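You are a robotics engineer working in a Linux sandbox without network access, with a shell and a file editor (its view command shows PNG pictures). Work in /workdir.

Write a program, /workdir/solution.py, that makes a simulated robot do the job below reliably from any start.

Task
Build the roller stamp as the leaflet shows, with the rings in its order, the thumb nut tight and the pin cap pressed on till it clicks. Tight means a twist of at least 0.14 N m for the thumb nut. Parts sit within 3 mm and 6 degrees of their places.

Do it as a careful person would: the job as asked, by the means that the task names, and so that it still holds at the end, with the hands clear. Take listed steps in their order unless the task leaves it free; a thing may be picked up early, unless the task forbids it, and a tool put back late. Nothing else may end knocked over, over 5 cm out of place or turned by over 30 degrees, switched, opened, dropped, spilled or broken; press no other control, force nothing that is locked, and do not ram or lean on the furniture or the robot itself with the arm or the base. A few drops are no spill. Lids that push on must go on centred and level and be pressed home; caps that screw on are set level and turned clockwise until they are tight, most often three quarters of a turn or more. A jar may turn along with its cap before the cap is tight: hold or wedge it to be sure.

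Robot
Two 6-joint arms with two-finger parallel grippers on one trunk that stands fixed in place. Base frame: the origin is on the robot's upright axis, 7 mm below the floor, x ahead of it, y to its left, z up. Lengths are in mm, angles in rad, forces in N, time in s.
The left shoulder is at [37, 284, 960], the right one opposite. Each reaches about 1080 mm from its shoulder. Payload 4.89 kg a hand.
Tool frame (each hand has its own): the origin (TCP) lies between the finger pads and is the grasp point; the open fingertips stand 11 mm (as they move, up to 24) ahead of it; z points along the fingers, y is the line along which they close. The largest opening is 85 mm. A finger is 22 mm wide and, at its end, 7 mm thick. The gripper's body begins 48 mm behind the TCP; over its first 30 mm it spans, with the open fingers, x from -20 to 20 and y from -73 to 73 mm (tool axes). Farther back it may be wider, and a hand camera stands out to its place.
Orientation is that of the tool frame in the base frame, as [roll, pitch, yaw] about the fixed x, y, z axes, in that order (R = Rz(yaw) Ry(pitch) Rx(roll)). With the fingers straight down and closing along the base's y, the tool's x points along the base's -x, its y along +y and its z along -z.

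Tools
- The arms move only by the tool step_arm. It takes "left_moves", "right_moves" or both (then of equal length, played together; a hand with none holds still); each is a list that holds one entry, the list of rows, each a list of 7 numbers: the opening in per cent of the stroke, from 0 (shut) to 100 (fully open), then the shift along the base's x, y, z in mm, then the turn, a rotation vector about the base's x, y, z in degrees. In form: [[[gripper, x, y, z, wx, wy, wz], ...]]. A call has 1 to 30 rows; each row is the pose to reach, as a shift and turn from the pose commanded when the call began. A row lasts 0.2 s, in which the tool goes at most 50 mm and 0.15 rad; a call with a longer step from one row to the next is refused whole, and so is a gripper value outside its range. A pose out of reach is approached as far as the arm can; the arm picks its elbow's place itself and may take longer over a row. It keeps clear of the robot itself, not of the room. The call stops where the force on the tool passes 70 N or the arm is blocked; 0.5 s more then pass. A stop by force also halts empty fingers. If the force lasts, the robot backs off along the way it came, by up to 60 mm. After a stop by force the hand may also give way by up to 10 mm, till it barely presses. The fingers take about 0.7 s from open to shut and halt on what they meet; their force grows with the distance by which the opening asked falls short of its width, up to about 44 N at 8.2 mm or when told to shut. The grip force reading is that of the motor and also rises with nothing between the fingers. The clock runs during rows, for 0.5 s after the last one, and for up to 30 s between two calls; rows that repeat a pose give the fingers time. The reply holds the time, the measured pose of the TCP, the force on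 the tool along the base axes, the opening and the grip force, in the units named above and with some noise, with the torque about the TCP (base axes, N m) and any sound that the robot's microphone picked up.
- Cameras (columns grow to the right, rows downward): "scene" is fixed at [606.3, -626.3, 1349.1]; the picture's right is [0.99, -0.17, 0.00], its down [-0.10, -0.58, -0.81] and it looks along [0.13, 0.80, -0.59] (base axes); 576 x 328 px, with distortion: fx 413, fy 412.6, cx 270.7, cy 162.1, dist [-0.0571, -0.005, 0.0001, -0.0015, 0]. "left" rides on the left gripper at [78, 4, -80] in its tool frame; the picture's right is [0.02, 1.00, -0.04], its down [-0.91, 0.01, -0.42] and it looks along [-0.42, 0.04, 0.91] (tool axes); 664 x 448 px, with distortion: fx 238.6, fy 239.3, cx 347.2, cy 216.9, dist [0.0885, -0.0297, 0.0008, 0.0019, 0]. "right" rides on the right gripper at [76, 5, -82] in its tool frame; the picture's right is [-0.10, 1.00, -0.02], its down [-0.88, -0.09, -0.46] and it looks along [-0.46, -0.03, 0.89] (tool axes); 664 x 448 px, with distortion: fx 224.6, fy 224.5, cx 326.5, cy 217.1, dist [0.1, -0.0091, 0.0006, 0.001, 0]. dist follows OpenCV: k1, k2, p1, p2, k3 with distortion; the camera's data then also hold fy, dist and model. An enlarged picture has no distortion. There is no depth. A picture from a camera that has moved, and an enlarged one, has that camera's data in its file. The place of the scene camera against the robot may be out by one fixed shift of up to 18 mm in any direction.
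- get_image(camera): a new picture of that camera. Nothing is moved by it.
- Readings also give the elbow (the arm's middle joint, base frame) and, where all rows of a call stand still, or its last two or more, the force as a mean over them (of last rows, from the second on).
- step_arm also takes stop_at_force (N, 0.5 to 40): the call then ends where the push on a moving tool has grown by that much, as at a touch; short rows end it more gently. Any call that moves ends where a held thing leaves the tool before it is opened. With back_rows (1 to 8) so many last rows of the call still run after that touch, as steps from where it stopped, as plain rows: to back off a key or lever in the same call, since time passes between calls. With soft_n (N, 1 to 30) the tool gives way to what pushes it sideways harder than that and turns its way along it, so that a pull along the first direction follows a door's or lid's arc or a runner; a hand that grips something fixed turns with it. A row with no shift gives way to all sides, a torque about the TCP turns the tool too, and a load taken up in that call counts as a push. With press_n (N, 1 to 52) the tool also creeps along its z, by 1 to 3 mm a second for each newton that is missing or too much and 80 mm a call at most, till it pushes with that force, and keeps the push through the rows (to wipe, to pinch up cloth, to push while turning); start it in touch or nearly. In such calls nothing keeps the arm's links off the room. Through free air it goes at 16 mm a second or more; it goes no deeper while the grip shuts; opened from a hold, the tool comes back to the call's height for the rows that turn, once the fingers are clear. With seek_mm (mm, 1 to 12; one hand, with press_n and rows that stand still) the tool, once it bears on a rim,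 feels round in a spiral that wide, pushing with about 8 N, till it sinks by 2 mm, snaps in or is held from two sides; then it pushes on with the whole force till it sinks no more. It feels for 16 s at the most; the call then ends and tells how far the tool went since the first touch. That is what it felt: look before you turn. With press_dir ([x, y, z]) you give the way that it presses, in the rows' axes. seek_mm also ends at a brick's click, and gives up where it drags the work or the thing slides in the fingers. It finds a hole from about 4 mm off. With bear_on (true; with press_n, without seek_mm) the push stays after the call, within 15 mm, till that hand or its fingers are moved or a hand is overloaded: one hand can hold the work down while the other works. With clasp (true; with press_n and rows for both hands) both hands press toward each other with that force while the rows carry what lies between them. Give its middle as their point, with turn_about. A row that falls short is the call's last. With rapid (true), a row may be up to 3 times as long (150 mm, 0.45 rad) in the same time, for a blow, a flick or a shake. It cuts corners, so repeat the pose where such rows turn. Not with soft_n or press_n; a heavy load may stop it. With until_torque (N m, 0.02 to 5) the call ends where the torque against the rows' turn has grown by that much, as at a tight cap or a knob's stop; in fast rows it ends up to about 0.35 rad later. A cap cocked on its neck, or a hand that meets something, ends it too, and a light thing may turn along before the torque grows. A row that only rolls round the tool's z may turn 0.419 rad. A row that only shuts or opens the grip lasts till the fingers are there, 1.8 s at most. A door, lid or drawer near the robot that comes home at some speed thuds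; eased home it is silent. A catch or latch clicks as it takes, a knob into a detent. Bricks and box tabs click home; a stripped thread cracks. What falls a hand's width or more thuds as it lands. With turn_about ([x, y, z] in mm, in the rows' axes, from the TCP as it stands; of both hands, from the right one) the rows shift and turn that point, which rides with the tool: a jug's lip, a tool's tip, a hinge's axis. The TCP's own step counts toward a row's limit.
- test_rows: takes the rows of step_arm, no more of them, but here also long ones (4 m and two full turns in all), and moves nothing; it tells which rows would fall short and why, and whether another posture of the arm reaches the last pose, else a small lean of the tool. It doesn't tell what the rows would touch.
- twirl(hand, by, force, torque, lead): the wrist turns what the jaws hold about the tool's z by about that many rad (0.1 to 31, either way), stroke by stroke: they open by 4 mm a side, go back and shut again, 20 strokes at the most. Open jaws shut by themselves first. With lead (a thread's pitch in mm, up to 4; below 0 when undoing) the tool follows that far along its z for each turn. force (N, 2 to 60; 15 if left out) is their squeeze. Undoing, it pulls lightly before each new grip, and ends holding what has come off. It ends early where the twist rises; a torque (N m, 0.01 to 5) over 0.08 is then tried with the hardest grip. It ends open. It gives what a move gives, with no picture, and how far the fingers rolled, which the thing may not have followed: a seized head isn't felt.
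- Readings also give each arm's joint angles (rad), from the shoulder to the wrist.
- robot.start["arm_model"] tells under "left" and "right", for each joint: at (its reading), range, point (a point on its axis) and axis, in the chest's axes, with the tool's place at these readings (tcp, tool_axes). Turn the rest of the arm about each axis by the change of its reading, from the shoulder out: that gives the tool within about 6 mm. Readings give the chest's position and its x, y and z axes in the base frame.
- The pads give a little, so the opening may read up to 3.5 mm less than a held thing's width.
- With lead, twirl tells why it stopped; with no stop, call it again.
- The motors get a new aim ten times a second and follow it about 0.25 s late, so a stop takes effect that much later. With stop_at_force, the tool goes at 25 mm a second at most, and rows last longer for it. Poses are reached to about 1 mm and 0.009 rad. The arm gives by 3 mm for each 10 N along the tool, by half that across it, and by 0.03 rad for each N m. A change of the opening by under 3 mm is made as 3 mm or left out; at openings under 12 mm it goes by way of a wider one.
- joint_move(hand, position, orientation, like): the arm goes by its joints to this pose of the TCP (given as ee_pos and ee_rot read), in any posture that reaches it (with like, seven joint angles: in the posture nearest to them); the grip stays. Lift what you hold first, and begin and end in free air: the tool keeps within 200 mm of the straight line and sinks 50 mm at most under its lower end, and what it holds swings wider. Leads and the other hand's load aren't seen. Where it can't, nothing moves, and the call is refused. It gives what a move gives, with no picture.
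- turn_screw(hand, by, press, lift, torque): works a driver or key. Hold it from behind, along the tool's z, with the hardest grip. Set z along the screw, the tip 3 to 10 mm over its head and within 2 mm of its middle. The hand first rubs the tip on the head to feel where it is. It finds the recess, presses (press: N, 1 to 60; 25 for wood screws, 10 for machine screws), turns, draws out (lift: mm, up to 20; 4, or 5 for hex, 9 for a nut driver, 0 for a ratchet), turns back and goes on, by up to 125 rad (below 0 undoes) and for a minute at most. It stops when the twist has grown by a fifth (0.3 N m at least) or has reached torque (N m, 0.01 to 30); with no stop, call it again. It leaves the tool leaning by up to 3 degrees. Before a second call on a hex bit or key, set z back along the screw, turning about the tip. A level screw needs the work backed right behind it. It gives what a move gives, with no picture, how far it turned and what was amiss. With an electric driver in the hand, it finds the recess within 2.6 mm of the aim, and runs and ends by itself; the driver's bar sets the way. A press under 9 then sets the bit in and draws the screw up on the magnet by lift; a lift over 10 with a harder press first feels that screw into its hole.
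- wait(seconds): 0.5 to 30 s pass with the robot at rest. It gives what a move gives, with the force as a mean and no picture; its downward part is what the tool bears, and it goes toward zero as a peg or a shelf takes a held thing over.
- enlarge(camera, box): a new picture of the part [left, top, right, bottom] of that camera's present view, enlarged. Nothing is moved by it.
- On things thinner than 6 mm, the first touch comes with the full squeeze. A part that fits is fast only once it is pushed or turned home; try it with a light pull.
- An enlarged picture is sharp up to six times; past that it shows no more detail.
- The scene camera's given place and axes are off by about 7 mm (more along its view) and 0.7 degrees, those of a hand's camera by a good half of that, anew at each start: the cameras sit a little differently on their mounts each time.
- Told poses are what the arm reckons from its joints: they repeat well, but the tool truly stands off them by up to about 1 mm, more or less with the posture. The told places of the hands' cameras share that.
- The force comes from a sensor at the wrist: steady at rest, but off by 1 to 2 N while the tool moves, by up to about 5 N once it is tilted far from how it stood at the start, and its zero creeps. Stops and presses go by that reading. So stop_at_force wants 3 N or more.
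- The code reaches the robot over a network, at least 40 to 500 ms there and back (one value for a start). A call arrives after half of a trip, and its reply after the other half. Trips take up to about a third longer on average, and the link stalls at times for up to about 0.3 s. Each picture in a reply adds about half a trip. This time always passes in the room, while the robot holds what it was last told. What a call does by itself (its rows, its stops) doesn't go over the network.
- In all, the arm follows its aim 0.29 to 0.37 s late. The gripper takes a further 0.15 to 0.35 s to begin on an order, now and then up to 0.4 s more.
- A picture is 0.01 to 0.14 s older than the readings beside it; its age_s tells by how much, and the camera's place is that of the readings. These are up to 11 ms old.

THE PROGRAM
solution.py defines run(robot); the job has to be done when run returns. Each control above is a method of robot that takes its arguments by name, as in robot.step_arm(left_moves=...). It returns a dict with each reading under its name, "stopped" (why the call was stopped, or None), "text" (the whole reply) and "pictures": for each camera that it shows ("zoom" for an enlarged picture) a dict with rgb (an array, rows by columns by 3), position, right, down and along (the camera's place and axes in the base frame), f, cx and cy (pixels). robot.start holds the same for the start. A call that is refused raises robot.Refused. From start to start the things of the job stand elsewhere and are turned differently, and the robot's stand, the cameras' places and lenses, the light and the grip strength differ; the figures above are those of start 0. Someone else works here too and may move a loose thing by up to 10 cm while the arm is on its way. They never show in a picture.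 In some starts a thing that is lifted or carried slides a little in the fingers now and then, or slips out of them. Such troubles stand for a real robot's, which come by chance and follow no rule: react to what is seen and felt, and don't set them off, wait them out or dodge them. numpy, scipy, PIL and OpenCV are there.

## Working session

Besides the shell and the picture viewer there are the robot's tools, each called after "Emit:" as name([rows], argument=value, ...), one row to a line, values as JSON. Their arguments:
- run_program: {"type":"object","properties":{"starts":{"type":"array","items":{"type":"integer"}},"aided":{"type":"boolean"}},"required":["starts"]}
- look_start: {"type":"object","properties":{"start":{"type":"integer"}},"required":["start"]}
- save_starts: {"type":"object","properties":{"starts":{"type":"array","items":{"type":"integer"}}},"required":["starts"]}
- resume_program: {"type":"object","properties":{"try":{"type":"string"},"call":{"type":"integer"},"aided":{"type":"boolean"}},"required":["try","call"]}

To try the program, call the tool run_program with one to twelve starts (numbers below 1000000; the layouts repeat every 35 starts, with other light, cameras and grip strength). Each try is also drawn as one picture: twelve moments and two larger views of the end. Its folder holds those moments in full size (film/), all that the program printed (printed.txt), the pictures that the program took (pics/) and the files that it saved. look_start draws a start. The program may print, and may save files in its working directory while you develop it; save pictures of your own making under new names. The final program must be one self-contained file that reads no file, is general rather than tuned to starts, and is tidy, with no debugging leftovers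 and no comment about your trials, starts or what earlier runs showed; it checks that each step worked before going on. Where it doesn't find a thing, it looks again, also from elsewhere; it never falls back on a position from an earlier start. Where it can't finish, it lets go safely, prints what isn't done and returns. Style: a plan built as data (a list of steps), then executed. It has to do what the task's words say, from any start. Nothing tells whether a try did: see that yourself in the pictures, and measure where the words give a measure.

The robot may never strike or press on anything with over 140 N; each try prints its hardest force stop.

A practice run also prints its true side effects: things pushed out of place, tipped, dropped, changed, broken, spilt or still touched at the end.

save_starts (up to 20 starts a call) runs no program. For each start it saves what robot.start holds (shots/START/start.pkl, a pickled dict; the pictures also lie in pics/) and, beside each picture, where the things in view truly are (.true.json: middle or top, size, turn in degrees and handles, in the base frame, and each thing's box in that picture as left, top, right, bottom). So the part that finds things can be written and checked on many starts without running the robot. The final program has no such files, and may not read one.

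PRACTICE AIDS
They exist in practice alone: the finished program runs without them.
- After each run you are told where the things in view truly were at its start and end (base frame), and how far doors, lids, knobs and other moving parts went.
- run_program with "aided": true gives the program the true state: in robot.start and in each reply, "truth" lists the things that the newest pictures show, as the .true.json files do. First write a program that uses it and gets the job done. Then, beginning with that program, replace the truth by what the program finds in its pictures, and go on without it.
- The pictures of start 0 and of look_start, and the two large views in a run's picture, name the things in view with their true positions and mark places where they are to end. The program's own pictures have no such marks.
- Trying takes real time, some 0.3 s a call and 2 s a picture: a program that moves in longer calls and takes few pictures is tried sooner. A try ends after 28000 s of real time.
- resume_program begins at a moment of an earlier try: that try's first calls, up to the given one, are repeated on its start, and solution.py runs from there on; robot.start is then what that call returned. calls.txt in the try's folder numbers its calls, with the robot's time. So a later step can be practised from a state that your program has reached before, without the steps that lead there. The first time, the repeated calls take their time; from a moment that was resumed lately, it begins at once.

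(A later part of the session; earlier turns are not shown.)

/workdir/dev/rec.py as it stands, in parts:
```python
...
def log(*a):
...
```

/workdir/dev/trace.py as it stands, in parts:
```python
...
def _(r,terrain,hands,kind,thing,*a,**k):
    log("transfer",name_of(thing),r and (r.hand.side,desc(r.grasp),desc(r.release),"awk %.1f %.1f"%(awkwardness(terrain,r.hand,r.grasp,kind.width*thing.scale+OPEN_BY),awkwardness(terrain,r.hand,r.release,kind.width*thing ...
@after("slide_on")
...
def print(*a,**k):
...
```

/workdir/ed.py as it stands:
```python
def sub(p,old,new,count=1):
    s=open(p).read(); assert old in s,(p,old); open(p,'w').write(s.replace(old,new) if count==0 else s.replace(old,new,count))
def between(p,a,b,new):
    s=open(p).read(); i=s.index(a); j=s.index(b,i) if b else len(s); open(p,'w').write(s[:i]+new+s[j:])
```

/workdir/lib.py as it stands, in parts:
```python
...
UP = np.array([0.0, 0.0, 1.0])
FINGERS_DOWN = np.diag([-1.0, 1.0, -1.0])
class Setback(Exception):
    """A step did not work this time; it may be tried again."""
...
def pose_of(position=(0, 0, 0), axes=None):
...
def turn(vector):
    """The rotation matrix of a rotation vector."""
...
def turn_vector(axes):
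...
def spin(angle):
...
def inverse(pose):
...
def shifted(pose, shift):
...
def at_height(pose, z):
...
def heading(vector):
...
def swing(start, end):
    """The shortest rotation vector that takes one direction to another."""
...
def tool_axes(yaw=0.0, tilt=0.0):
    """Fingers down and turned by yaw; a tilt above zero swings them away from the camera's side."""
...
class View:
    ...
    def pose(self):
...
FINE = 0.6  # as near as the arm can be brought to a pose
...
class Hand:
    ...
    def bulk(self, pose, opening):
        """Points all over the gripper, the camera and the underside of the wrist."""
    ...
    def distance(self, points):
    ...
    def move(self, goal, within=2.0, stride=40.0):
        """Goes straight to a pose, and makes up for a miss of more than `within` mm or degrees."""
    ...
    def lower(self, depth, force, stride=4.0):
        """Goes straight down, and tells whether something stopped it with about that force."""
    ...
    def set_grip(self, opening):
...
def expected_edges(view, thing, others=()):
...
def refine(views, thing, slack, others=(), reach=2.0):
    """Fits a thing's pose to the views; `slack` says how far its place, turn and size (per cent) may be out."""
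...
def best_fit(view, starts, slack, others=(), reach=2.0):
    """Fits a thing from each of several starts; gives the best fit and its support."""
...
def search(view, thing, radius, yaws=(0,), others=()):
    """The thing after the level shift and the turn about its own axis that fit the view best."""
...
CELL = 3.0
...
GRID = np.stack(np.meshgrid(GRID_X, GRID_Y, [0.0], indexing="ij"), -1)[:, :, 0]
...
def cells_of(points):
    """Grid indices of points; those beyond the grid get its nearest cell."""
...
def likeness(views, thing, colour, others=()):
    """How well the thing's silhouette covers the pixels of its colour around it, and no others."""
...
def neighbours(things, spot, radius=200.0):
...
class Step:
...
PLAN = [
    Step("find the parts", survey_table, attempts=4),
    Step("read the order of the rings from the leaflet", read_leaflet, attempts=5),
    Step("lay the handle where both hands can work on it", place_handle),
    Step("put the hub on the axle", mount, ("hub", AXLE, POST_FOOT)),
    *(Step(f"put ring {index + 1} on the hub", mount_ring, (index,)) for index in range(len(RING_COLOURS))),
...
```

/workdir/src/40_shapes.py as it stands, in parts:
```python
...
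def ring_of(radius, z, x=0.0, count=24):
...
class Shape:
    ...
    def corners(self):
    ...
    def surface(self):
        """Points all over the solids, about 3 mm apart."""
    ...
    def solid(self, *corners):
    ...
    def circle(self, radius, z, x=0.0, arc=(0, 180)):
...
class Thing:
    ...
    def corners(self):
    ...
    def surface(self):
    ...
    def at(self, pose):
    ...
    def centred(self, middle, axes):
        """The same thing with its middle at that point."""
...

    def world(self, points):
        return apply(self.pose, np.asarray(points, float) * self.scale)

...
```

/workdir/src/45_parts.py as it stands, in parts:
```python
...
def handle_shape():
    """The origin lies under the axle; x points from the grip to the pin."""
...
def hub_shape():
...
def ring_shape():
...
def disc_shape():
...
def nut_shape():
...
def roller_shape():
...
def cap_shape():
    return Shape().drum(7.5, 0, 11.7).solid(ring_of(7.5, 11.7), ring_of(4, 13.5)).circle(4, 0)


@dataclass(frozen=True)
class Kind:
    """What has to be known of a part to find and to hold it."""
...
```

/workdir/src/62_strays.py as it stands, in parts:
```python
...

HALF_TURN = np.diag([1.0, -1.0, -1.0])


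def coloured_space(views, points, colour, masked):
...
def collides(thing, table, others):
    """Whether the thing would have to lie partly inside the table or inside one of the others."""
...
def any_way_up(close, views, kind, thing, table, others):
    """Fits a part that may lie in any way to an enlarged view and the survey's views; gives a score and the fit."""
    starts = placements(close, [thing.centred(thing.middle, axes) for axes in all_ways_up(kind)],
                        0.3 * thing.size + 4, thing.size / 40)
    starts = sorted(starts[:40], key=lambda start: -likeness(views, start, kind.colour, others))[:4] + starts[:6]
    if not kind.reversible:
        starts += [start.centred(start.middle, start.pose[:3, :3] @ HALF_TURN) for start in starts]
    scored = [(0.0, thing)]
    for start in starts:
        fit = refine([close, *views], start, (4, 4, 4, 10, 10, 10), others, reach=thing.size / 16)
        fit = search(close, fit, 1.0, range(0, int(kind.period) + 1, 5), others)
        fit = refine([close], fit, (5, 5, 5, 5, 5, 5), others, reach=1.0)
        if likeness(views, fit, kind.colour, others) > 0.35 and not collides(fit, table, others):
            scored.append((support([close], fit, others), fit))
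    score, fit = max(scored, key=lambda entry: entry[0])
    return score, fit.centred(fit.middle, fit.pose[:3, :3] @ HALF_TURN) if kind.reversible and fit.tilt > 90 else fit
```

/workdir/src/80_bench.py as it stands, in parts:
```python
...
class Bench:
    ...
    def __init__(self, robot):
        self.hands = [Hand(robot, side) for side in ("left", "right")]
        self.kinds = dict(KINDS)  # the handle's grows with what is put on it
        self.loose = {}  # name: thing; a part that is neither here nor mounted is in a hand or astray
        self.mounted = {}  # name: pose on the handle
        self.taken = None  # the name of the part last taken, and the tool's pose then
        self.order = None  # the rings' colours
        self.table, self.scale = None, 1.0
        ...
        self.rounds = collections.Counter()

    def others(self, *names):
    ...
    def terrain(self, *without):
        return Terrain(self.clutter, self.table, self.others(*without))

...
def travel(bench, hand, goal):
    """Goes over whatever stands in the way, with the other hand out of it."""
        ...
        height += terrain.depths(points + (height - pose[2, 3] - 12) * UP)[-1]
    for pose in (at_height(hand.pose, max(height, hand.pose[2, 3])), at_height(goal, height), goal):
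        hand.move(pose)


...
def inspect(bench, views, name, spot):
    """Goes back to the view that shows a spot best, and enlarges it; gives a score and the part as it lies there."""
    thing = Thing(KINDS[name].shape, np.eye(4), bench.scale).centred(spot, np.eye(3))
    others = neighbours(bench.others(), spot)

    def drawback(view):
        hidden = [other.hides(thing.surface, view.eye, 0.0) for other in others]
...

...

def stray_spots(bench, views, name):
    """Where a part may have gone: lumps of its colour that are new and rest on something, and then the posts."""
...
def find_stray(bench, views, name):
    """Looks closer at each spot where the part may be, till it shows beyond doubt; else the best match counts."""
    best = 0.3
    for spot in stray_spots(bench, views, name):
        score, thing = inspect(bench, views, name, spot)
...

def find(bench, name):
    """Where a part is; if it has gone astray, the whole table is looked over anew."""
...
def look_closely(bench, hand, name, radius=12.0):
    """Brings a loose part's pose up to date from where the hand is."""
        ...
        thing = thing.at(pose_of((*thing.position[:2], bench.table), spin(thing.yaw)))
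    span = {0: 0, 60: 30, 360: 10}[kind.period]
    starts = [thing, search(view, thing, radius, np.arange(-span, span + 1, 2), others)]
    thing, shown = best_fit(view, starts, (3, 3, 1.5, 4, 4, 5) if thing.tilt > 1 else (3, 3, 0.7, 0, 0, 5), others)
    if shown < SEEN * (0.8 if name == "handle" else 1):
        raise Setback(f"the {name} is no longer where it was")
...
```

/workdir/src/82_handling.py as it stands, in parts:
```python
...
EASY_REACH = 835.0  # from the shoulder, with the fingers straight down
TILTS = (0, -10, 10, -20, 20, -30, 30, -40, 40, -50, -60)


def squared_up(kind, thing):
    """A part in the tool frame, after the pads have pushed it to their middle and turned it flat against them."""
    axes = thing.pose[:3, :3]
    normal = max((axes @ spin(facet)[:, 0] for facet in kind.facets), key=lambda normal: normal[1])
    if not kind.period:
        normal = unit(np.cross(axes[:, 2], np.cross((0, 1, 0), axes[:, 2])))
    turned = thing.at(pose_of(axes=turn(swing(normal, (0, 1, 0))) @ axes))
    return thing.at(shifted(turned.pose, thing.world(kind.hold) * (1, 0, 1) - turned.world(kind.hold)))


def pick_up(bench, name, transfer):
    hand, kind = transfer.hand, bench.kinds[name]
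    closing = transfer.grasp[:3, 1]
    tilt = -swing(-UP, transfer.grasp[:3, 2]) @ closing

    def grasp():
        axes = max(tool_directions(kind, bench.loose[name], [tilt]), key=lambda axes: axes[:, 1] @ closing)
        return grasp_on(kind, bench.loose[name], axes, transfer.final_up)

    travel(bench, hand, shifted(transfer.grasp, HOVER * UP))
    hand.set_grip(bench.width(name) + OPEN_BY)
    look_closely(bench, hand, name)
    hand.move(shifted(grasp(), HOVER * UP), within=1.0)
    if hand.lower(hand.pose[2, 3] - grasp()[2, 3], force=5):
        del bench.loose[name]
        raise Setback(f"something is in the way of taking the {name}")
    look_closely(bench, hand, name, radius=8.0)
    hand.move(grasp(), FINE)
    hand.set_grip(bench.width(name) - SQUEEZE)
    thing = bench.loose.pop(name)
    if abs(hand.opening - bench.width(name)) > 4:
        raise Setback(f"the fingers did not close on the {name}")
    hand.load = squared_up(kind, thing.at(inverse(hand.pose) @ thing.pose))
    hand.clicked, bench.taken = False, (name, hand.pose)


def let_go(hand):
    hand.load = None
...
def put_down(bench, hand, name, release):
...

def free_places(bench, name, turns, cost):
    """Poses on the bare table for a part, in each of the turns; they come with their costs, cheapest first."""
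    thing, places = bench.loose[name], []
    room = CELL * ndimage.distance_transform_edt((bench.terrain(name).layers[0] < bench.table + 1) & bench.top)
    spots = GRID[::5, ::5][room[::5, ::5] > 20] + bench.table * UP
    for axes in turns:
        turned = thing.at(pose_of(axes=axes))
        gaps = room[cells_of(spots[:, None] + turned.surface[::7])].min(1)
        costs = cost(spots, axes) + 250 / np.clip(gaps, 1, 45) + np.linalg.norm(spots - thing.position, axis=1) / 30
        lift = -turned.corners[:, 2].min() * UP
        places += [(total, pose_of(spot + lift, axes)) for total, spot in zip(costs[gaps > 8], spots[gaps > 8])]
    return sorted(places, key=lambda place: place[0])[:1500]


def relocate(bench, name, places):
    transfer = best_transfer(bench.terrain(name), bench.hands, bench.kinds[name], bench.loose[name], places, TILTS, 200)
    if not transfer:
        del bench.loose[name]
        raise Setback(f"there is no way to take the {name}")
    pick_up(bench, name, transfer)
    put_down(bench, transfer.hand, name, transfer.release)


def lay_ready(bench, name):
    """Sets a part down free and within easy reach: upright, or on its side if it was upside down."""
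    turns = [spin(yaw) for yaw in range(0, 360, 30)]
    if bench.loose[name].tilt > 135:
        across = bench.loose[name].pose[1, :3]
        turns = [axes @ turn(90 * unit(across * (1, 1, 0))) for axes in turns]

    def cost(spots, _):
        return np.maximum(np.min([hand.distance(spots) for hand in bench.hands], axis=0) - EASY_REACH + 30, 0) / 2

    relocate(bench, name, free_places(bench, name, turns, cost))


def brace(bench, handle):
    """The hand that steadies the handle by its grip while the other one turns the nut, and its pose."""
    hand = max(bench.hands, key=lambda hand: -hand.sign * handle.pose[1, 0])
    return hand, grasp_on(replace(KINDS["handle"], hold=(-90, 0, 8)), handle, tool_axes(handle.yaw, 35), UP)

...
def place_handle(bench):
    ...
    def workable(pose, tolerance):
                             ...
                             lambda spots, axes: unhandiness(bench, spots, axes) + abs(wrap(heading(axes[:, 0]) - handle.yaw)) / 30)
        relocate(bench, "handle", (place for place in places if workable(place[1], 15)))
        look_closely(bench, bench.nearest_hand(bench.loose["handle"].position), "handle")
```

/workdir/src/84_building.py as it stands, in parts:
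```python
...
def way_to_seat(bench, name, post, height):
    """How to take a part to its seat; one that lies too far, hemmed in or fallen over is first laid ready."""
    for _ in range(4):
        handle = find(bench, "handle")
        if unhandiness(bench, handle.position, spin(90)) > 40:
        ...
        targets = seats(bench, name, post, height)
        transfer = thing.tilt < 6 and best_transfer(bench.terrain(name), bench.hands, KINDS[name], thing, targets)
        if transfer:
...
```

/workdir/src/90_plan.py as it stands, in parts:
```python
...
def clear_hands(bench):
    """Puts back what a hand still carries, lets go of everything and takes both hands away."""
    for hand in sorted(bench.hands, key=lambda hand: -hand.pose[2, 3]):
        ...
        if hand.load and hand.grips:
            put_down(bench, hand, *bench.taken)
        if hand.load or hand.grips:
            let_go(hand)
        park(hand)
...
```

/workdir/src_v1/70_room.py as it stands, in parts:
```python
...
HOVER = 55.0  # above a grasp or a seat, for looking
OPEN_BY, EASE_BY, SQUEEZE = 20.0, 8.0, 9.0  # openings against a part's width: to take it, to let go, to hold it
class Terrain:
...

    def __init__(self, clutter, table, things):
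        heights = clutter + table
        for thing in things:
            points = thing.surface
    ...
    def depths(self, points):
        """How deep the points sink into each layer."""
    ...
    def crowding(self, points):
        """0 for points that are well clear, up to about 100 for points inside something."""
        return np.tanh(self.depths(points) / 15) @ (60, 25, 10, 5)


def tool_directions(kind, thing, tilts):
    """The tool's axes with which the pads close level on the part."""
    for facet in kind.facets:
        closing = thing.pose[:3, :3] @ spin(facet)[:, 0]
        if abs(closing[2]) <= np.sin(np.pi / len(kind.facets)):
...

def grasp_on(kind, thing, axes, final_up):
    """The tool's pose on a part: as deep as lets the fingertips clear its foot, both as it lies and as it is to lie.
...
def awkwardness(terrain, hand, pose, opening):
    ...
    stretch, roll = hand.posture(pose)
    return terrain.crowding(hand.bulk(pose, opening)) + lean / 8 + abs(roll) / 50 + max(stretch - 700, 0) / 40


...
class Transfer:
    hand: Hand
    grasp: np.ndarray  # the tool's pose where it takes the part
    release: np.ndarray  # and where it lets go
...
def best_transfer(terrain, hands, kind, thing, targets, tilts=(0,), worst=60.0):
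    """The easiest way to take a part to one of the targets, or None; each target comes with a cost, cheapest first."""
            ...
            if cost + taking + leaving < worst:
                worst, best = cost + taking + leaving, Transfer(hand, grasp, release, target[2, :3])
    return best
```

View /workdir/m2.png

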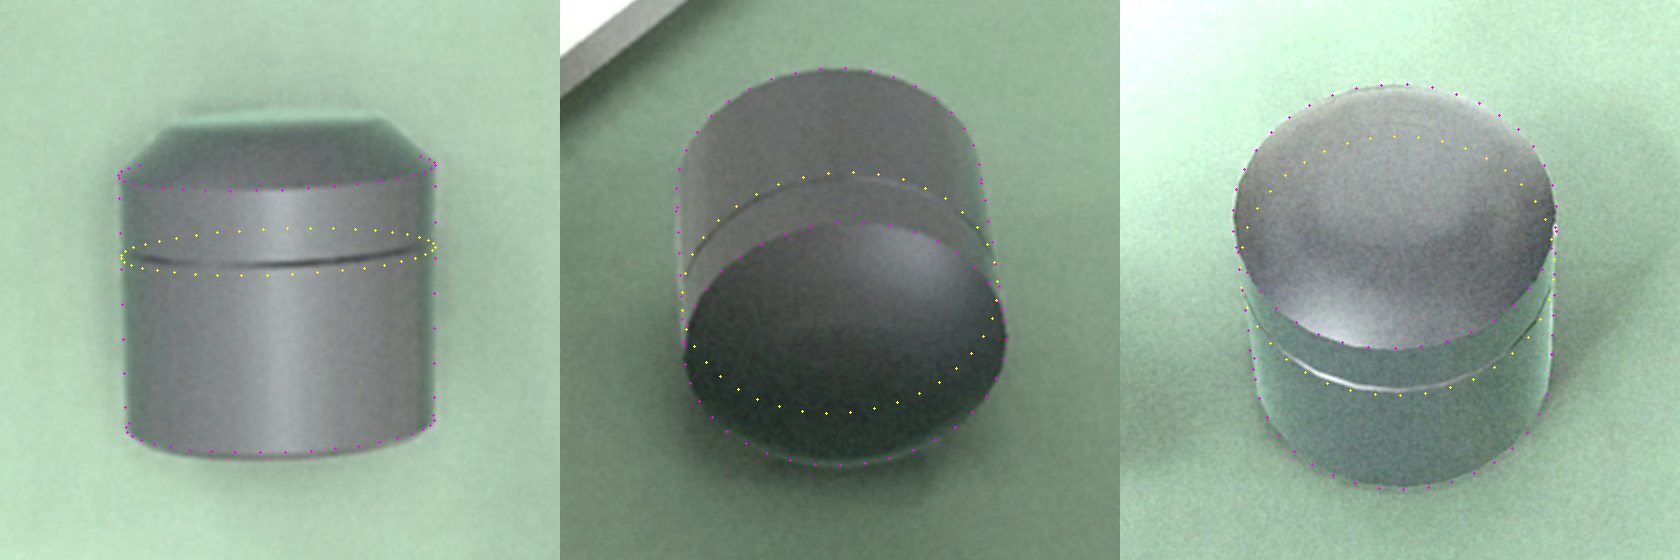

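```bash
cd /workdir && python - <<'E'
from ed import *
p='src/45_parts.py'
sub(p,'.solid(ring_of(7.5, 11.7), ring_of(4, 13.5)).circle(4, 0)','.circle(7.5, 8.3).solid(ring_of(7.5, 11.7), ring_of(4.8, 14)).circle(4, 0)')
between(p,'@dataclass(frozen=True)\nclass Kind',None,'''def faces(count, first=0):
    """Directions evenly spread round a part's axis."""
    return ring_of(1, 0, count=count) @ spin(first).T


@dataclass(frozen=True)
class Kind:
    """What has to be known of a part to find and to hold it."""
    shape: Shape
    colour: str
    width: float  # between the pads
    hold: tuple  # the point by which it is held
    depth: float  # how far the fingertips reach past that point
    faces: np.ndarray  # directions in which the pads may close on it
    period: int = 0  # the turn after which it looks the same, 0 for a round part
    reversible: bool = False  # whether it is the same either way up

    def by_its_ends(self):
        length = self.shape.corners[:, 2].max()
        return replace(self, width=length, hold=(0, 0, length / 2), faces=np.array([UP, -UP]))


RING_COLOURS = ("red", "blue", "yellow", "green")
KINDS = {
    "handle": Kind(handle_shape(), "grey", 26, (-58, 0, 8), 5, faces(2, 90), period=360),
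    **{colour + " ring": Kind(ring_shape(), colour, 48.8, (0, 0, 5.5), 2, faces(18, 10), period=60, reversible=True)
       for colour in RING_COLOURS},
    "hub": Kind(hub_shape(), "white", 18, (0, 0, 33), 8, faces(6, 30), period=60),
    "side disc": Kind(disc_shape(), "white", 40, (0, 0, 4), 2, faces(24), reversible=True),
    "ink roller": Kind(roller_shape(), "dark", 24, (0, 0, 35), 7, faces(24), reversible=True),
    "thumb nut": Kind(nut_shape(), "yellow", 25.6, (0, 0, 9), 5, faces(24)),
    "pin cap": Kind(cap_shape(), "dark", 15, (0, 0, 7), 4.5, faces(24)),
}
''')
p='src/40_shapes.py'
sub(p,'''    def world(self, points):''','''    def reversed(self):
        return self.centred(self.middle, self.pose[:3, :3] * (1, -1, -1))

    def world(self, points):''')
p='src/62_strays.py'
sub(p,'''HALF_TURN = np.diag([1.0, -1.0, -1.0])

''','')
between(p,'    if not kind.reversible:\n        starts +=',None,'''    starts += [] if kind.reversible else [start.reversed() for start in starts]
    fits = [(0.0, 0.0, thing)]
    for start in starts:
        fit = refine([close, *views], start, (4, 4, 4, 10, 10, 10), others, reach=thing.size / 16)
        coloured = likeness(views, fit, kind.colour, others)
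        fit = search(close, fit, 1.0, range(0, kind.period + 1, 5), others)
        fit, shown = best_fit(close, [fit], (4, 4, 4, 5, 5, 5), others, reach=1.0)
        if coloured > 0.3 and not collides(fit, table, others):
            evidence = (shown - 0.4) * np.sqrt(coloured * len(expected_edges(close, fit, others).points))
            fits.append((evidence, shown * np.sqrt(coloured), fit.reversed() if kind.reversible and fit.tilt > 90 else fit))
    return max(fits, key=lambda entry: entry[0])[1:]
''')
p='src/70_room.py'
sub(p,'''    def __init__(self, clutter, table, things):
        heights = clutter + table
''','''    def __init__(self, clutter, table, things, failures):
        heights, self.failures = clutter + table, failures
''')
sub(p,'''        return np.tanh(self.depths(points) / 15) @ (60, 25, 10, 5)
''','''        return np.tanh(self.depths(points) / 15) @ (60, 25, 10, 5)

    def failures_at(self, pose):
        """How often a grasp has failed at about this pose."""
        changes = [inverse(failure) @ pose for failure in self.failures]
        return sum(np.linalg.norm(change[:3, 3]) < 15 and np.linalg.norm(turn_vector(change[:3, :3])) < 25 for change in changes)
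''')
between(p,'    for facet in kind.facets:','def grasp_on','''    for closing in kind.faces @ thing.pose[:3, :3].T:
        if abs(closing[2]) <= min(np.pi / len(kind.faces), 0.5):
            yield from (tool_axes(heading(closing) - 90, tilt) for tilt in tilts)


''')
sub(p,'''    return terrain.crowding(hand.bulk(pose, opening)) + lean / 8 + abs(roll) / 50 + max(stretch - 700, 0) / 40
''','''    strain = lean / 8 + abs(roll) / 50 + max(stretch - 700, 0) / 40
    return terrain.crowding(hand.bulk(pose, opening)) + 40 * terrain.failures_at(pose) + strain
''')
sub(p,'''    hand: Hand
    grasp: np''','''    cost: float
    hand: Hand
    kind: Kind
    thing: Thing
    grasp: np''')
sub(p,'''                worst, best = cost + taking + leaving, Transfer(hand, grasp, release, target[2, :3])
''','''                worst = cost + taking + leaving
                best = Transfer(worst, hand, kind, thing, grasp, release, target[2, :3])
''')
p='src/80_bench.py'
sub(p,'self.others(*without))','self.others(*without), self.failures)')
sub(p,'''        self.order = None''','''        self.failures = []  # the tool's poses at grasps that came to nothing
        self.order = None''')
between(p,'    best = 0.3\n','def find(','''    best = 0.42
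    for spot in stray_spots(bench, views, name):
        score, thing = inspect(bench, views, name, spot)
        if score > best:
            best, bench.loose[name] = score, thing
        if best > 0.56:
            return


''')
sub(p,'''    others = neighbours(bench.others(), spot)

    def drawback''','''    others = neighbours(bench.others(name), spot)

    def drawback''')
sub(p,'''    thing, shown = best_fit(view, starts, (3, 3, 1.5, 4, 4, 5) if thing.tilt > 1 else (3, 3, 0.7, 0, 0, 5), others)
''','''    thing, shown = best_fit(view, starts, (3, 3, 3, 4, 4, 5) if thing.tilt > 0.01 else (3, 3, 0.7, 0, 0, 5), others)
''')
sub(p,'''    for pose in (at_height(hand.pose, max(height, hand.pose[2, 3])), at_height(goal, height), goal):
        hand.move(pose)
''','''    hand.move(at_height(hand.pose, max(height, hand.pose[2, 3])))
    hand.move(at_height(goal, height))
    if terrain.depths(points)[1] > 0 and hand.lower(height - goal[2, 3], force=5):
        raise Setback(f"something is in the way of the {hand.side} hand")
    hand.move(goal)
''')
p='src/82_handling.py'
between(p,'def squared_up','def let_go','''def squared_up(kind, thing):
    """A part in the tool frame, after the pads have pushed it to their middle and turned it flat against them."""
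    normal = max(kind.faces @ thing.pose[:3, :3].T, key=lambda normal: normal[1])
    turned = thing.at(pose_of(axes=turn(swing(normal, (0, 1, 0))) @ thing.pose[:3, :3]))
    return thing.at(shifted(turned.pose, thing.world(kind.hold) * (1, 0, 1) - turned.world(kind.hold)))


def pick_up(bench, name, transfer):
    hand, kind, closing = transfer.hand, transfer.kind, transfer.grasp[:3, 1]
    width, tilt = kind.width * bench.scale, -swing(-UP, transfer.grasp[:3, 2]) @ closing

    def grasp():
        axes = max(tool_directions(kind, bench.loose[name], [tilt]), key=lambda axes: axes[:, 1] @ closing,
                   default=transfer.grasp[:3, :3])
        return grasp_on(kind, bench.loose[name], axes, transfer.final_up)

    bench.loose[name] = transfer.thing
    bench.failures.append(transfer.grasp)
    hand.set_grip(width + OPEN_BY)
    travel(bench, hand, shifted(transfer.grasp, HOVER * UP))
    look_closely(bench, hand, name)
    hand.move(shifted(grasp(), HOVER * UP), within=1.0)
    if hand.lower(hand.pose[2, 3] - grasp()[2, 3], force=5) and hand.pose[2, 3] > grasp()[2, 3] + 4:
        del bench.loose[name]
        raise Setback(f"something is in the way of taking the {name}")
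    look_closely(bench, hand, name, radius=8.0)
    hand.move(grasp(), FINE)
    hand.set_grip(width - SQUEEZE)
    thing = bench.loose.pop(name)
    if abs(hand.opening - width) > 4:
        raise Setback(f"the fingers did not close on the {name}")
    hand.load = squared_up(kind, thing.at(inverse(hand.pose) @ thing.pose))
    hand.clicked, bench.taken = False, (name, hand.pose)
    bench.failures.pop()


''')
between(p,'def free_places','def brace','''def free_places(bench, name, turns, cost):
    """Poses on the bare table for a part, in each of the turns; they come with their costs, cheapest first."""
    thing, places = bench.loose[name], []
    room = CELL * ndimage.distance_transform_edt((bench.terrain(name).layers[0] < bench.table + 1) & bench.top)
    spots = GRID[::5, ::5][room[::5, ::5] > 20] + bench.table * UP
    for axes in turns:
        turned = thing.at(pose_of(axes=axes))
        gaps = room[cells_of(spots[:, None] + turned.surface[::7])].min(1)
        costs = cost(spots, axes) + 250 / np.clip(gaps, 1, 45) + np.linalg.norm(spots - thing.position, axis=1) / 30
        lift = -turned.corners[:, 2].min() * UP
        places += [(total, pose_of(spot + lift, axes)) for total, spot in zip(costs[gaps > 8], spots[gaps > 8])]
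    return sorted(places, key=lambda place: place[0])[:1500]


def relocate(bench, name, ways):
    """Moves a part in the easiest of the ways: each is how to hold it, how it lies, and the places for it."""
    terrain, transfer = bench.terrain(name), None
    for kind, thing, places in ways:
        transfer = best_transfer(terrain, bench.hands, kind, thing, places, TILTS, transfer.cost if transfer else 300) or transfer
    if not transfer:
        del bench.loose[name]
        raise Setback(f"there is no way to take the {name}")
    pick_up(bench, name, transfer)
    put_down(bench, transfer.hand, name, transfer.release)


def lay_ready(bench, name):
    """Sets a part down free and within easy reach.

    It is stood upright, or laid on its side if it was upside down; where there is no room for that, it is only moved.
    """
    thing, kind = bench.loose[name], KINDS[name]

    def places(up, surcharge=0):
        def cost(spots, axes):
            distances = np.min([hand.distance(spots) for hand in bench.hands], axis=0)
            return surcharge + np.maximum(distances - EASY_REACH + 30, 0) / 2 + 5 * (1 + axes[0, 2])

        lying = turn(swing(up, UP)) if up[2] > -0.999 else FINGERS_DOWN
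        return free_places(bench, name, [spin(yaw) @ lying for yaw in range(0, 360, 30)], cost)

    ways = [(kind, thing, places(up)) for up in (faces(4) if thing.tilt > 135 else [UP])]
    if thing.tilt > 60 and kind.reversible:
        ways.append((kind, thing.reversed(), places(UP)))
    if thing.tilt > UPRIGHT:
        ways += [(hold, thing, places(thing.pose[2, :3], 40)) for hold in (kind, kind.by_its_ends())]
    relocate(bench, name, ways)


''')
sub(p,'TILTS = (','UPRIGHT = 6.0  # the greatest tilt at which a part is taken straight to its seat\nTILTS = (')
sub(p,'''        relocate(bench, "handle", (place for place in places if workable(place[1], 15)))
''','''        relocate(bench, "handle", [(bench.kinds["handle"], handle, (place for place in places if workable(place[1], 15)))])
''')
p='src/84_building.py'
sub(p,'thing.tilt < 6 and','thing.tilt < UPRIGHT and')
sub(p,'int(kind.period)','kind.period',0)
sub(p,'for _ in range(4):\n        handle = find','for _ in range(5):\n        handle = find')
p='src/90_plan.py'
sub(p,'''            put_down(bench, hand, *bench.taken)
''','''            put_down(bench, hand, *bench.taken)
            del bench.loose[bench.taken[0]]
''')
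sub(p,'Puts back what a hand still carries, lets','Puts back what a hand still carries, to be looked for anew, lets')
p='dev/trace.py'
sub(p,'"awk %.1f %.1f"%(','"w%d cost %.0f awk %.1f %.1f"%(kind.width,r.cost,')
E
./build.sh dev/rec.py dev/trace.py; python t_stray.py fit runs/023_start5 | grep -v roller > o1.txt & python t_stray.py fit runs/023_start1 | awk '$5>0.3'; wait; cat o1.txt
```

```text
023_start1 47 red ring score 0.90 close 0.97 wide 0.78 like 0.87 err [0.2 0.3 1.9] tilt 0 0 4s
023_start1 58 red ring score 0.90 close 0.97 wide 0.86 like 0.87 err [-0.7 -0.3  1.7] tilt 0 0 4s
023_start1 69 red ring score 0.88 close 0.95 wide 0.73 like 0.85 err [-0.3  1.3  1.6] tilt 0 0 4s
023_start1 97 green ring score 0.94 close 0.98 wide 0.77 like 0.90 err [0.2 0.3 1.9] tilt 0 0 4s
023_start1 118 side disc score 0.95 close 0.99 wide 0.71 like 0.91 err [0.4 0.6 1.1] tilt 0 0 3s
023_start1 139 thumb nut score 0.89 close 0.97 wide 0.82 like 0.84 err [-0.5 -0.3  0.5] tilt 0 0 8s
023_start1 160 ink roller score 0.31 close 0.49 wide 0.38 like 0.41 err [304.  -58.2  14.7] tilt 90 33 3s
023_start1 161 ink roller score 0.26 close 0.45 wide 0.35 like 0.31 err [ 295.6 -163.7   19.3] tilt 80 33 4s
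023_start1 162 ink roller score 0.41 close 0.55 wide 0.37 like 0.56 err [-86.  -40.   36.3] tilt 87 33 4s
023_start1 178 ink roller score 0.37 close 0.49 wide 0.40 like 0.56 err [ -82.7 -128.9  -18.8] tilt 81 33 4s
023_start1 179 ink roller score 0.44 close 0.58 wide 0.42 like 0.56 err [ -78.3 -210.3  -20.7] tilt 82 33 4s
023_start1 180 ink roller score 0.41 close 0.55 wide 0.42 like 0.57 err [ -76.8 -199.8   -7.2] tilt 82 33 4s
023_start1 181 ink roller score 0.39 close 0.52 wide 0.26 like 0.54 err [ -78.4 -295.1  -17.6] tilt 52 33 4s
023_start1 196 ink roller score 0.48 close 0.61 wide 0.42 like 0.62 err [-86.5 -29.7  29. ] tilt 85 33 4s
023_start1 197 ink roller score 0.46 close 0.61 wide 0.52 like 0.59 err [-90.7 -32.5 -16.5] tilt 87 33 4s
023_start1 198 ink roller score 0.54 close 0.68 wide 0.36 like 0.64 err [ -81.8 -137.4   40.3] tilt 87 33 3s
023_start1 208 ink roller score 0.31 close 0.47 wide 0.42 like 0.41 err [299.6 -57.9  17.8] tilt 89 33 3s
023_start1 209 ink roller score 0.28 close 0.47 wide 0.37 like 0.33 err [ 315.1 -161.6   18.8] tilt 83 33 4s
023_start1 210 ink roller score 0.31 close 0.45 wide 0.29 like 0.47 err [-96.   28.2 -29. ] tilt 88 33 4s
023_start1 211 ink roller score 0.43 close 0.56 wide 0.27 like 0.61 err [-82.3 -64.3  37.2] tilt 67 33 4s
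023_start1 226 ink roller score 0.33 close 0.43 wide 0.31 like 0.58 err [ -85.  -202.5  -18.2] tilt 84 33 3s
023_start1 227 ink roller score 0.33 close 0.48 wide 0.28 like 0.47 err [ -82.7 -130.8  -22.8] tilt 79 33 4s
023_start1 228 ink roller score 0.42 close 0.58 wide 0.42 like 0.50 err [ -77.5 -220.2  -21.8] tilt 80 33 3s
023_start1 229 ink roller score 0.39 close 0.53 wide 0.36 like 0.56 err [ -79.4 -194.8  -23.4] tilt 80 33 3s
023_start1 244 ink roller score 0.41 close 0.53 wide 0.14 like 0.62 err [-83.3 -25.7  32. ] tilt 63 33 4s
023_start1 245 ink roller score 0.42 close 0.53 wide 0.30 like 0.62 err [-79.7 -42.1  31.7] tilt 71 33 4s
023_start1 246 ink roller score 0.51 close 0.63 wide 0.30 like 0.66 err [ -74.7 -125.4   39.4] tilt 44 33 4s
023_start1 247 ink roller score 0.42 close 0.55 wide 0.36 like 0.58 err [-90.4 -48.3 -18. ] tilt 89 33 4s
023_start1 263 ink roller score 0.29 close 0.48 wide 0.53 like 0.35 err [301.8 -53.8  19.7] tilt 90 33 3s
023_start1 264 ink roller score 0.43 close 0.55 wide 0.38 like 0.59 err [-78.4 -61.   39.5] tilt 82 33 4s
023_start5 31 hub score 0.83 close 0.90 wide 0.59 like 0.91 err [-0.7  0.5  1.8] tilt 0 0 9s
023_start5 52 red ring score 0.88 close 0.94 wide 0.69 like 0.86 err [-1.3  0.7  1.9] tilt 0 0 4s
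023_start5 87 green ring score 0.84 close 0.98 wide 0.46 like 0.87 err [2.1 1.5 2.5] tilt 0 180 4s
023_start5 108 side disc score 0.51 close 0.75 wide 0.42 like 0.46 err [-223.5   93.6   78.1] tilt 69 0 3s
023_start5 118 side disc score 0.86 close 0.94 wide 0.57 like 0.84 err [1.5 0.  2.4] tilt 1 0 3s
023_start5 128 side disc score 0.41 close 0.59 wide 0.66 like 0.49 err [119.6 180.7  78.2] tilt 88 0 3s
023_start5 129 side disc score 0.87 close 0.91 wide 0.64 like 0.81 err [-0.7  0.1  1.6] tilt 1 0 3s
023_start5 150 thumb nut score 0.89 close 0.96 wide 0.50 like 0.81 err [ 1.5 -0.4 -1.8] tilt 2 0 8s
023_start5 254 pin cap score 0.39 close 0.64 wide 0.60 like 0.36 err [63.6 38.6 69.8] tilt 92 90 6s
023_start5 263 pin cap score 0.56 close 0.84 wide 0.41 like 0.43 err [ 3.8 -0.8 -1.1] tilt 90 90 7s
023_start5 273 pin cap score 0.46 close 0.70 wide 0.53 like 0.44 err [1.4 0.2 2.3] tilt 89 90 7s
```

```bash
cd /workdir && python - <<'E'
from ed import *
p='src/80_bench.py'
sub(p,'''    best = 0.42
''','''    best, terrain = 0.4, bench.terrain()
''')
sub(p,'''        if score > best:
''','''        if score > best and bench.top[cells_of(thing.middle)] and terrain.depths(thing.surface - 7 * UP)[1] > 0:
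''')
E
cat >> dev/drop.py <<'E'
def tumble(bench,name,ups):
    for up in ups:
        thing=find(bench,name)
        if up=="side": up=max(faces(4),key=lambda u:(thing.pose[:3,:3]@u)[0]); lying=turn(swing(up,UP))
        else: lying=FINGERS_DOWN
        cost=lambda spots,axes: np.maximum(np.min([h.distance(spots) for h in bench.hands],axis=0)-740,0)/2+10*(1-axes[0,2])
        log("TUMBLE",name,up)
        relocate(bench,name,[(KINDS[name],thing,free_places(bench,name,[spin(y)@lying for y in range(0,360,30)],cost))])
    del bench.loose[name]; bench.taken=None
for _n,_u in TUMBLE.items():
    _i=[i for i,s in enumerate(PLAN) if s.arguments[:1]==(_n,)][0]
    PLAN.insert(_i,Step("tumble "+_n,tumble,(_n,_u),attempts=2))
E
cat > dev/p.py <<'E'

SEED=1; DROPS={"blue ring":1,"thumb nut":1,"ink roller":1,"pin cap":1}
TUMBLE={"hub":("side",),"side disc":("side",),"thumb nut":("side","down"),"pin cap":("side","down")}
E
./build.sh dev/rec.py dev/trace.py dev/p.py dev/drop.py; python -c "import solution; print([s.text for s in solution.PLAN])"
```

```text
['find the parts', 'read the order of the rings from the leaflet', 'lay the handle where both hands can work on it', 'tumble hub', 'put the hub on the axle', 'put ring 1 on the hub', 'put ring 2 on the hub', 'put ring 3 on the hub', 'put ring 4 on the hub', 'tumble side disc', 'put the side disc on the axle', 'tumble thumb nut', 'set the thumb nut on the thread', 'put the ink roller on the pin', 'tumble pin cap', 'set the pin cap on the pin', 'press the pin cap on till it clicks', 'take the hands away']
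```

Emit:
run_program(starts=[8,13], aided=true)

```text
start 8: the program ran to its end; ended at 196 s after 82 calls; force stops 0; side effects: none; picture: runs/024_start8/film.png
truly, at the start (base frame, mm): roller stamp handle middle [857.0, 14.0, 777.0], turned -93.0 degrees; roller hub middle [768.0, -46.0, 764.0], turned 148.0 degrees; blue bone ring middle [671.0, 183.0, 746.0], turned 103.0 degrees; red heart ring middle [774.0, -179.0, 746.0], turned 126.0 degrees; yellow paw ring middle [736.0, -269.0, 746.0], turned -116.0 degrees; green dot ring middle [680.0, -11.0, 746.0], turned 158.0 degrees; side disc middle [853.0, -233.0, 744.0], turned 87.0 degrees; ink roller middle [873.0, -126.0, 765.0], turned 51.0 degrees; thumb nut middle [743.0, -112.0, 747.0], turned 42.0 degrees; pin cap middle [746.0, 47.0, 747.0], turned 67.0 degrees; battery lamp middle [740.0, 299.0, 775.0], turned -114.0 degrees; yellow baby t-shirt middle [819.0, -492.0, 763.0], its own corners (two of the hem, then the upper outer ends) [[790.0, -538.0, 742.0], [761.0, -478.0, 742.0], [791.0, -443.0, 741.0], [883.0, -572.0, 741.0]], the middle of its top edge [812.0, -463.0, 770.0], 28% lying open; light box case middle [878.0, 370.0, 786.0], turned -91.0 degrees; light box lid middle [878.0, 215.0, 755.0], turned -83.0 degrees; red kennel layer middle [736.0, 538.0, 785.0], turned -88.0 degrees; green grass layer middle [764.0, 539.0, 785.0], turned -88.0 degrees
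truly, at the end (base frame, mm): roller stamp handle middle [665.0, -151.0, 777.0], turned 100.0 degrees; roller hub middle [768.0, -46.0, 764.0], turned 148.0 degrees; blue bone ring middle [671.0, 183.0, 746.0], turned 103.0 degrees; red heart ring middle [774.0, -179.0, 746.0], turned 126.0 degrees; yellow paw ring middle [736.0, -269.0, 746.0], turned -116.0 degrees; green dot ring middle [680.0, -11.0, 746.0], turned 158.0 degrees; side disc middle [853.0, -233.0, 744.0], turned 87.0 degrees; ink roller middle [873.0, -126.0, 765.0], turned 51.0 degrees; thumb nut middle [743.0, -112.0, 747.0], turned 42.0 degrees; pin cap middle [746.0, 47.0, 747.0], turned 67.0 degrees; battery lamp middle [740.0, 299.0, 775.0], turned -114.0 degrees; red kennel layer middle [736.0, 538.0, 785.0], turned -88.0 degrees; green grass layer middle [764.0, 539.0, 785.0], turned -88.0 degrees; teal tree layer middle [793.0, 540.0, 785.0], turned -88.0 degrees; yellow baby t-shirt middle [819.0, -492.0, 763.0], its own corners (two of the hem, then the upper outer ends) [[790.0, -538.0, 742.0], [761.0, -478.0, 742.0], [791.0, -443.0, 741.0], [883.0, -572.0, 741.0]], the middle of its top edge [812.0, -463.0, 770.0], 28% lying open; white diffuser middle [821.0, 541.0, 785.0], turned -88.0 degrees
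Setback in the step 'read the order of the rings from the leaflet': the leaflet can't be read.
Setback in the step 'tumble hub': there is no way to take the hub.
Setback in the step 'tumble hub': there is no way to take the hub.
Not done: tumble hub; put the hub on the axle; put ring 1 on the hub; put ring 2 on the hub; put ring 3 on the hub; put ring 4 on the hub; tumble side disc; put the side disc on the axle; tumble thumb nut; set the thumb nut on the thread; put the ink roller on the pin; tumble pin cap; set the pin cap on the pin; press the pin cap on till it clicks; take the hands away.

start 13: the program ran to its end; ended at 136 s after 71 calls; force stops 0; side effects: none; picture: runs/024_start13/film.png
truly, at the start (base frame, mm): roller stamp handle middle [865.0, 56.0, 778.0], turned 162.0 degrees; roller hub middle [865.0, -47.0, 764.0], turned 102.0 degrees; red heart ring middle [860.0, -230.0, 745.0], turned 18.0 degrees; blue bone ring middle [794.0, 242.0, 745.0], turned 27.0 degrees; yellow paw ring middle [720.0, 32.0, 745.0], turned -30.0 degrees; green dot ring middle [889.0, 218.0, 745.0], turned 61.0 degrees; side disc middle [743.0, -120.0, 743.0], turned 89.0 degrees; ink roller middle [794.0, 184.0, 765.0], turned 161.0 degrees; thumb nut middle [663.0, 121.0, 746.0], turned 133.0 degrees; pin cap middle [727.0, 196.0, 746.0], turned 57.0 degrees; yellow baby t-shirt middle [887.0, -359.0, 761.0], its own corners (two of the hem, then the upper outer ends) [[865.0, -410.0, 740.0], [828.0, -354.0, 740.0], [852.0, -315.0, 740.0], [962.0, -430.0, 740.0]], the middle of its top edge [876.0, -332.0, 769.0], 28% lying open; battery lamp middle [695.0, 409.0, 773.0], turned -38.0 degrees; light box lid middle [835.0, 346.0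, 753.0], turned -90.0 degrees; light box case middle [804.0, 496.0, 784.0], turned -84.0 degrees; red kennel layer middle [611.0, 620.0, 783.0], turned -72.0 degrees
truly, at the end (base frame, mm): roller stamp handle middle [674.0, -93.0, 778.0], turned 90.0 degrees; roller hub middle [865.0, -47.0, 764.0], turned 102.0 degrees; red heart ring middle [860.0, -230.0, 745.0], turned 18.0 degrees; blue bone ring middle [794.0, 242.0, 745.0], turned 27.0 degrees; yellow paw ring middle [720.0, 32.0, 745.0], turned -30.0 degrees; green dot ring middle [889.0, 218.0, 745.0], turned 61.0 degrees; side disc middle [743.0, -120.0, 743.0], turned 89.0 degrees; ink roller middle [794.0, 184.0, 765.0], turned 161.0 degrees; thumb nut middle [663.0, 121.0, 746.0], turned 133.0 degrees; pin cap middle [727.0, 196.0, 746.0], turned 57.0 degrees; battery lamp middle [695.0, 409.0, 773.0], turned -38.0 degrees; light box case middle [804.0, 496.0, 784.0], turned -84.0 degrees; light box lid middle [835.0, 346.0, 753.0], turned -90.0 degrees; yellow baby t-shirt middle [887.0, -359.0, 761.0], its own corners (two of the hem, then the upper outer ends) [[865.0, -410.0, 740.0], [828.0, -354.0, 740.0], [852.0, -315.0, 740.0], [962.0, -430.0, 740.0]], the middle of its top edge [876.0, -332.0, 769.0], 28% lying open
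Setback in the step 'tumble hub': there is no way to take the hub.
Setback in the step 'tumble hub': there is no way to take the hub.
Not done: tumble hub; put the hub on the axle; put ring 1 on the hub; put ring 2 on the hub; put ring 3 on the hub; put ring 4 on the hub; tumble side disc; put the side disc on the axle; tumble thumb nut; set the thumb nut on the thread; put the ink roller on the pin; tumble pin cap; set the pin cap on the pin; press the pin cap on till it clicks; take the hands away.
```

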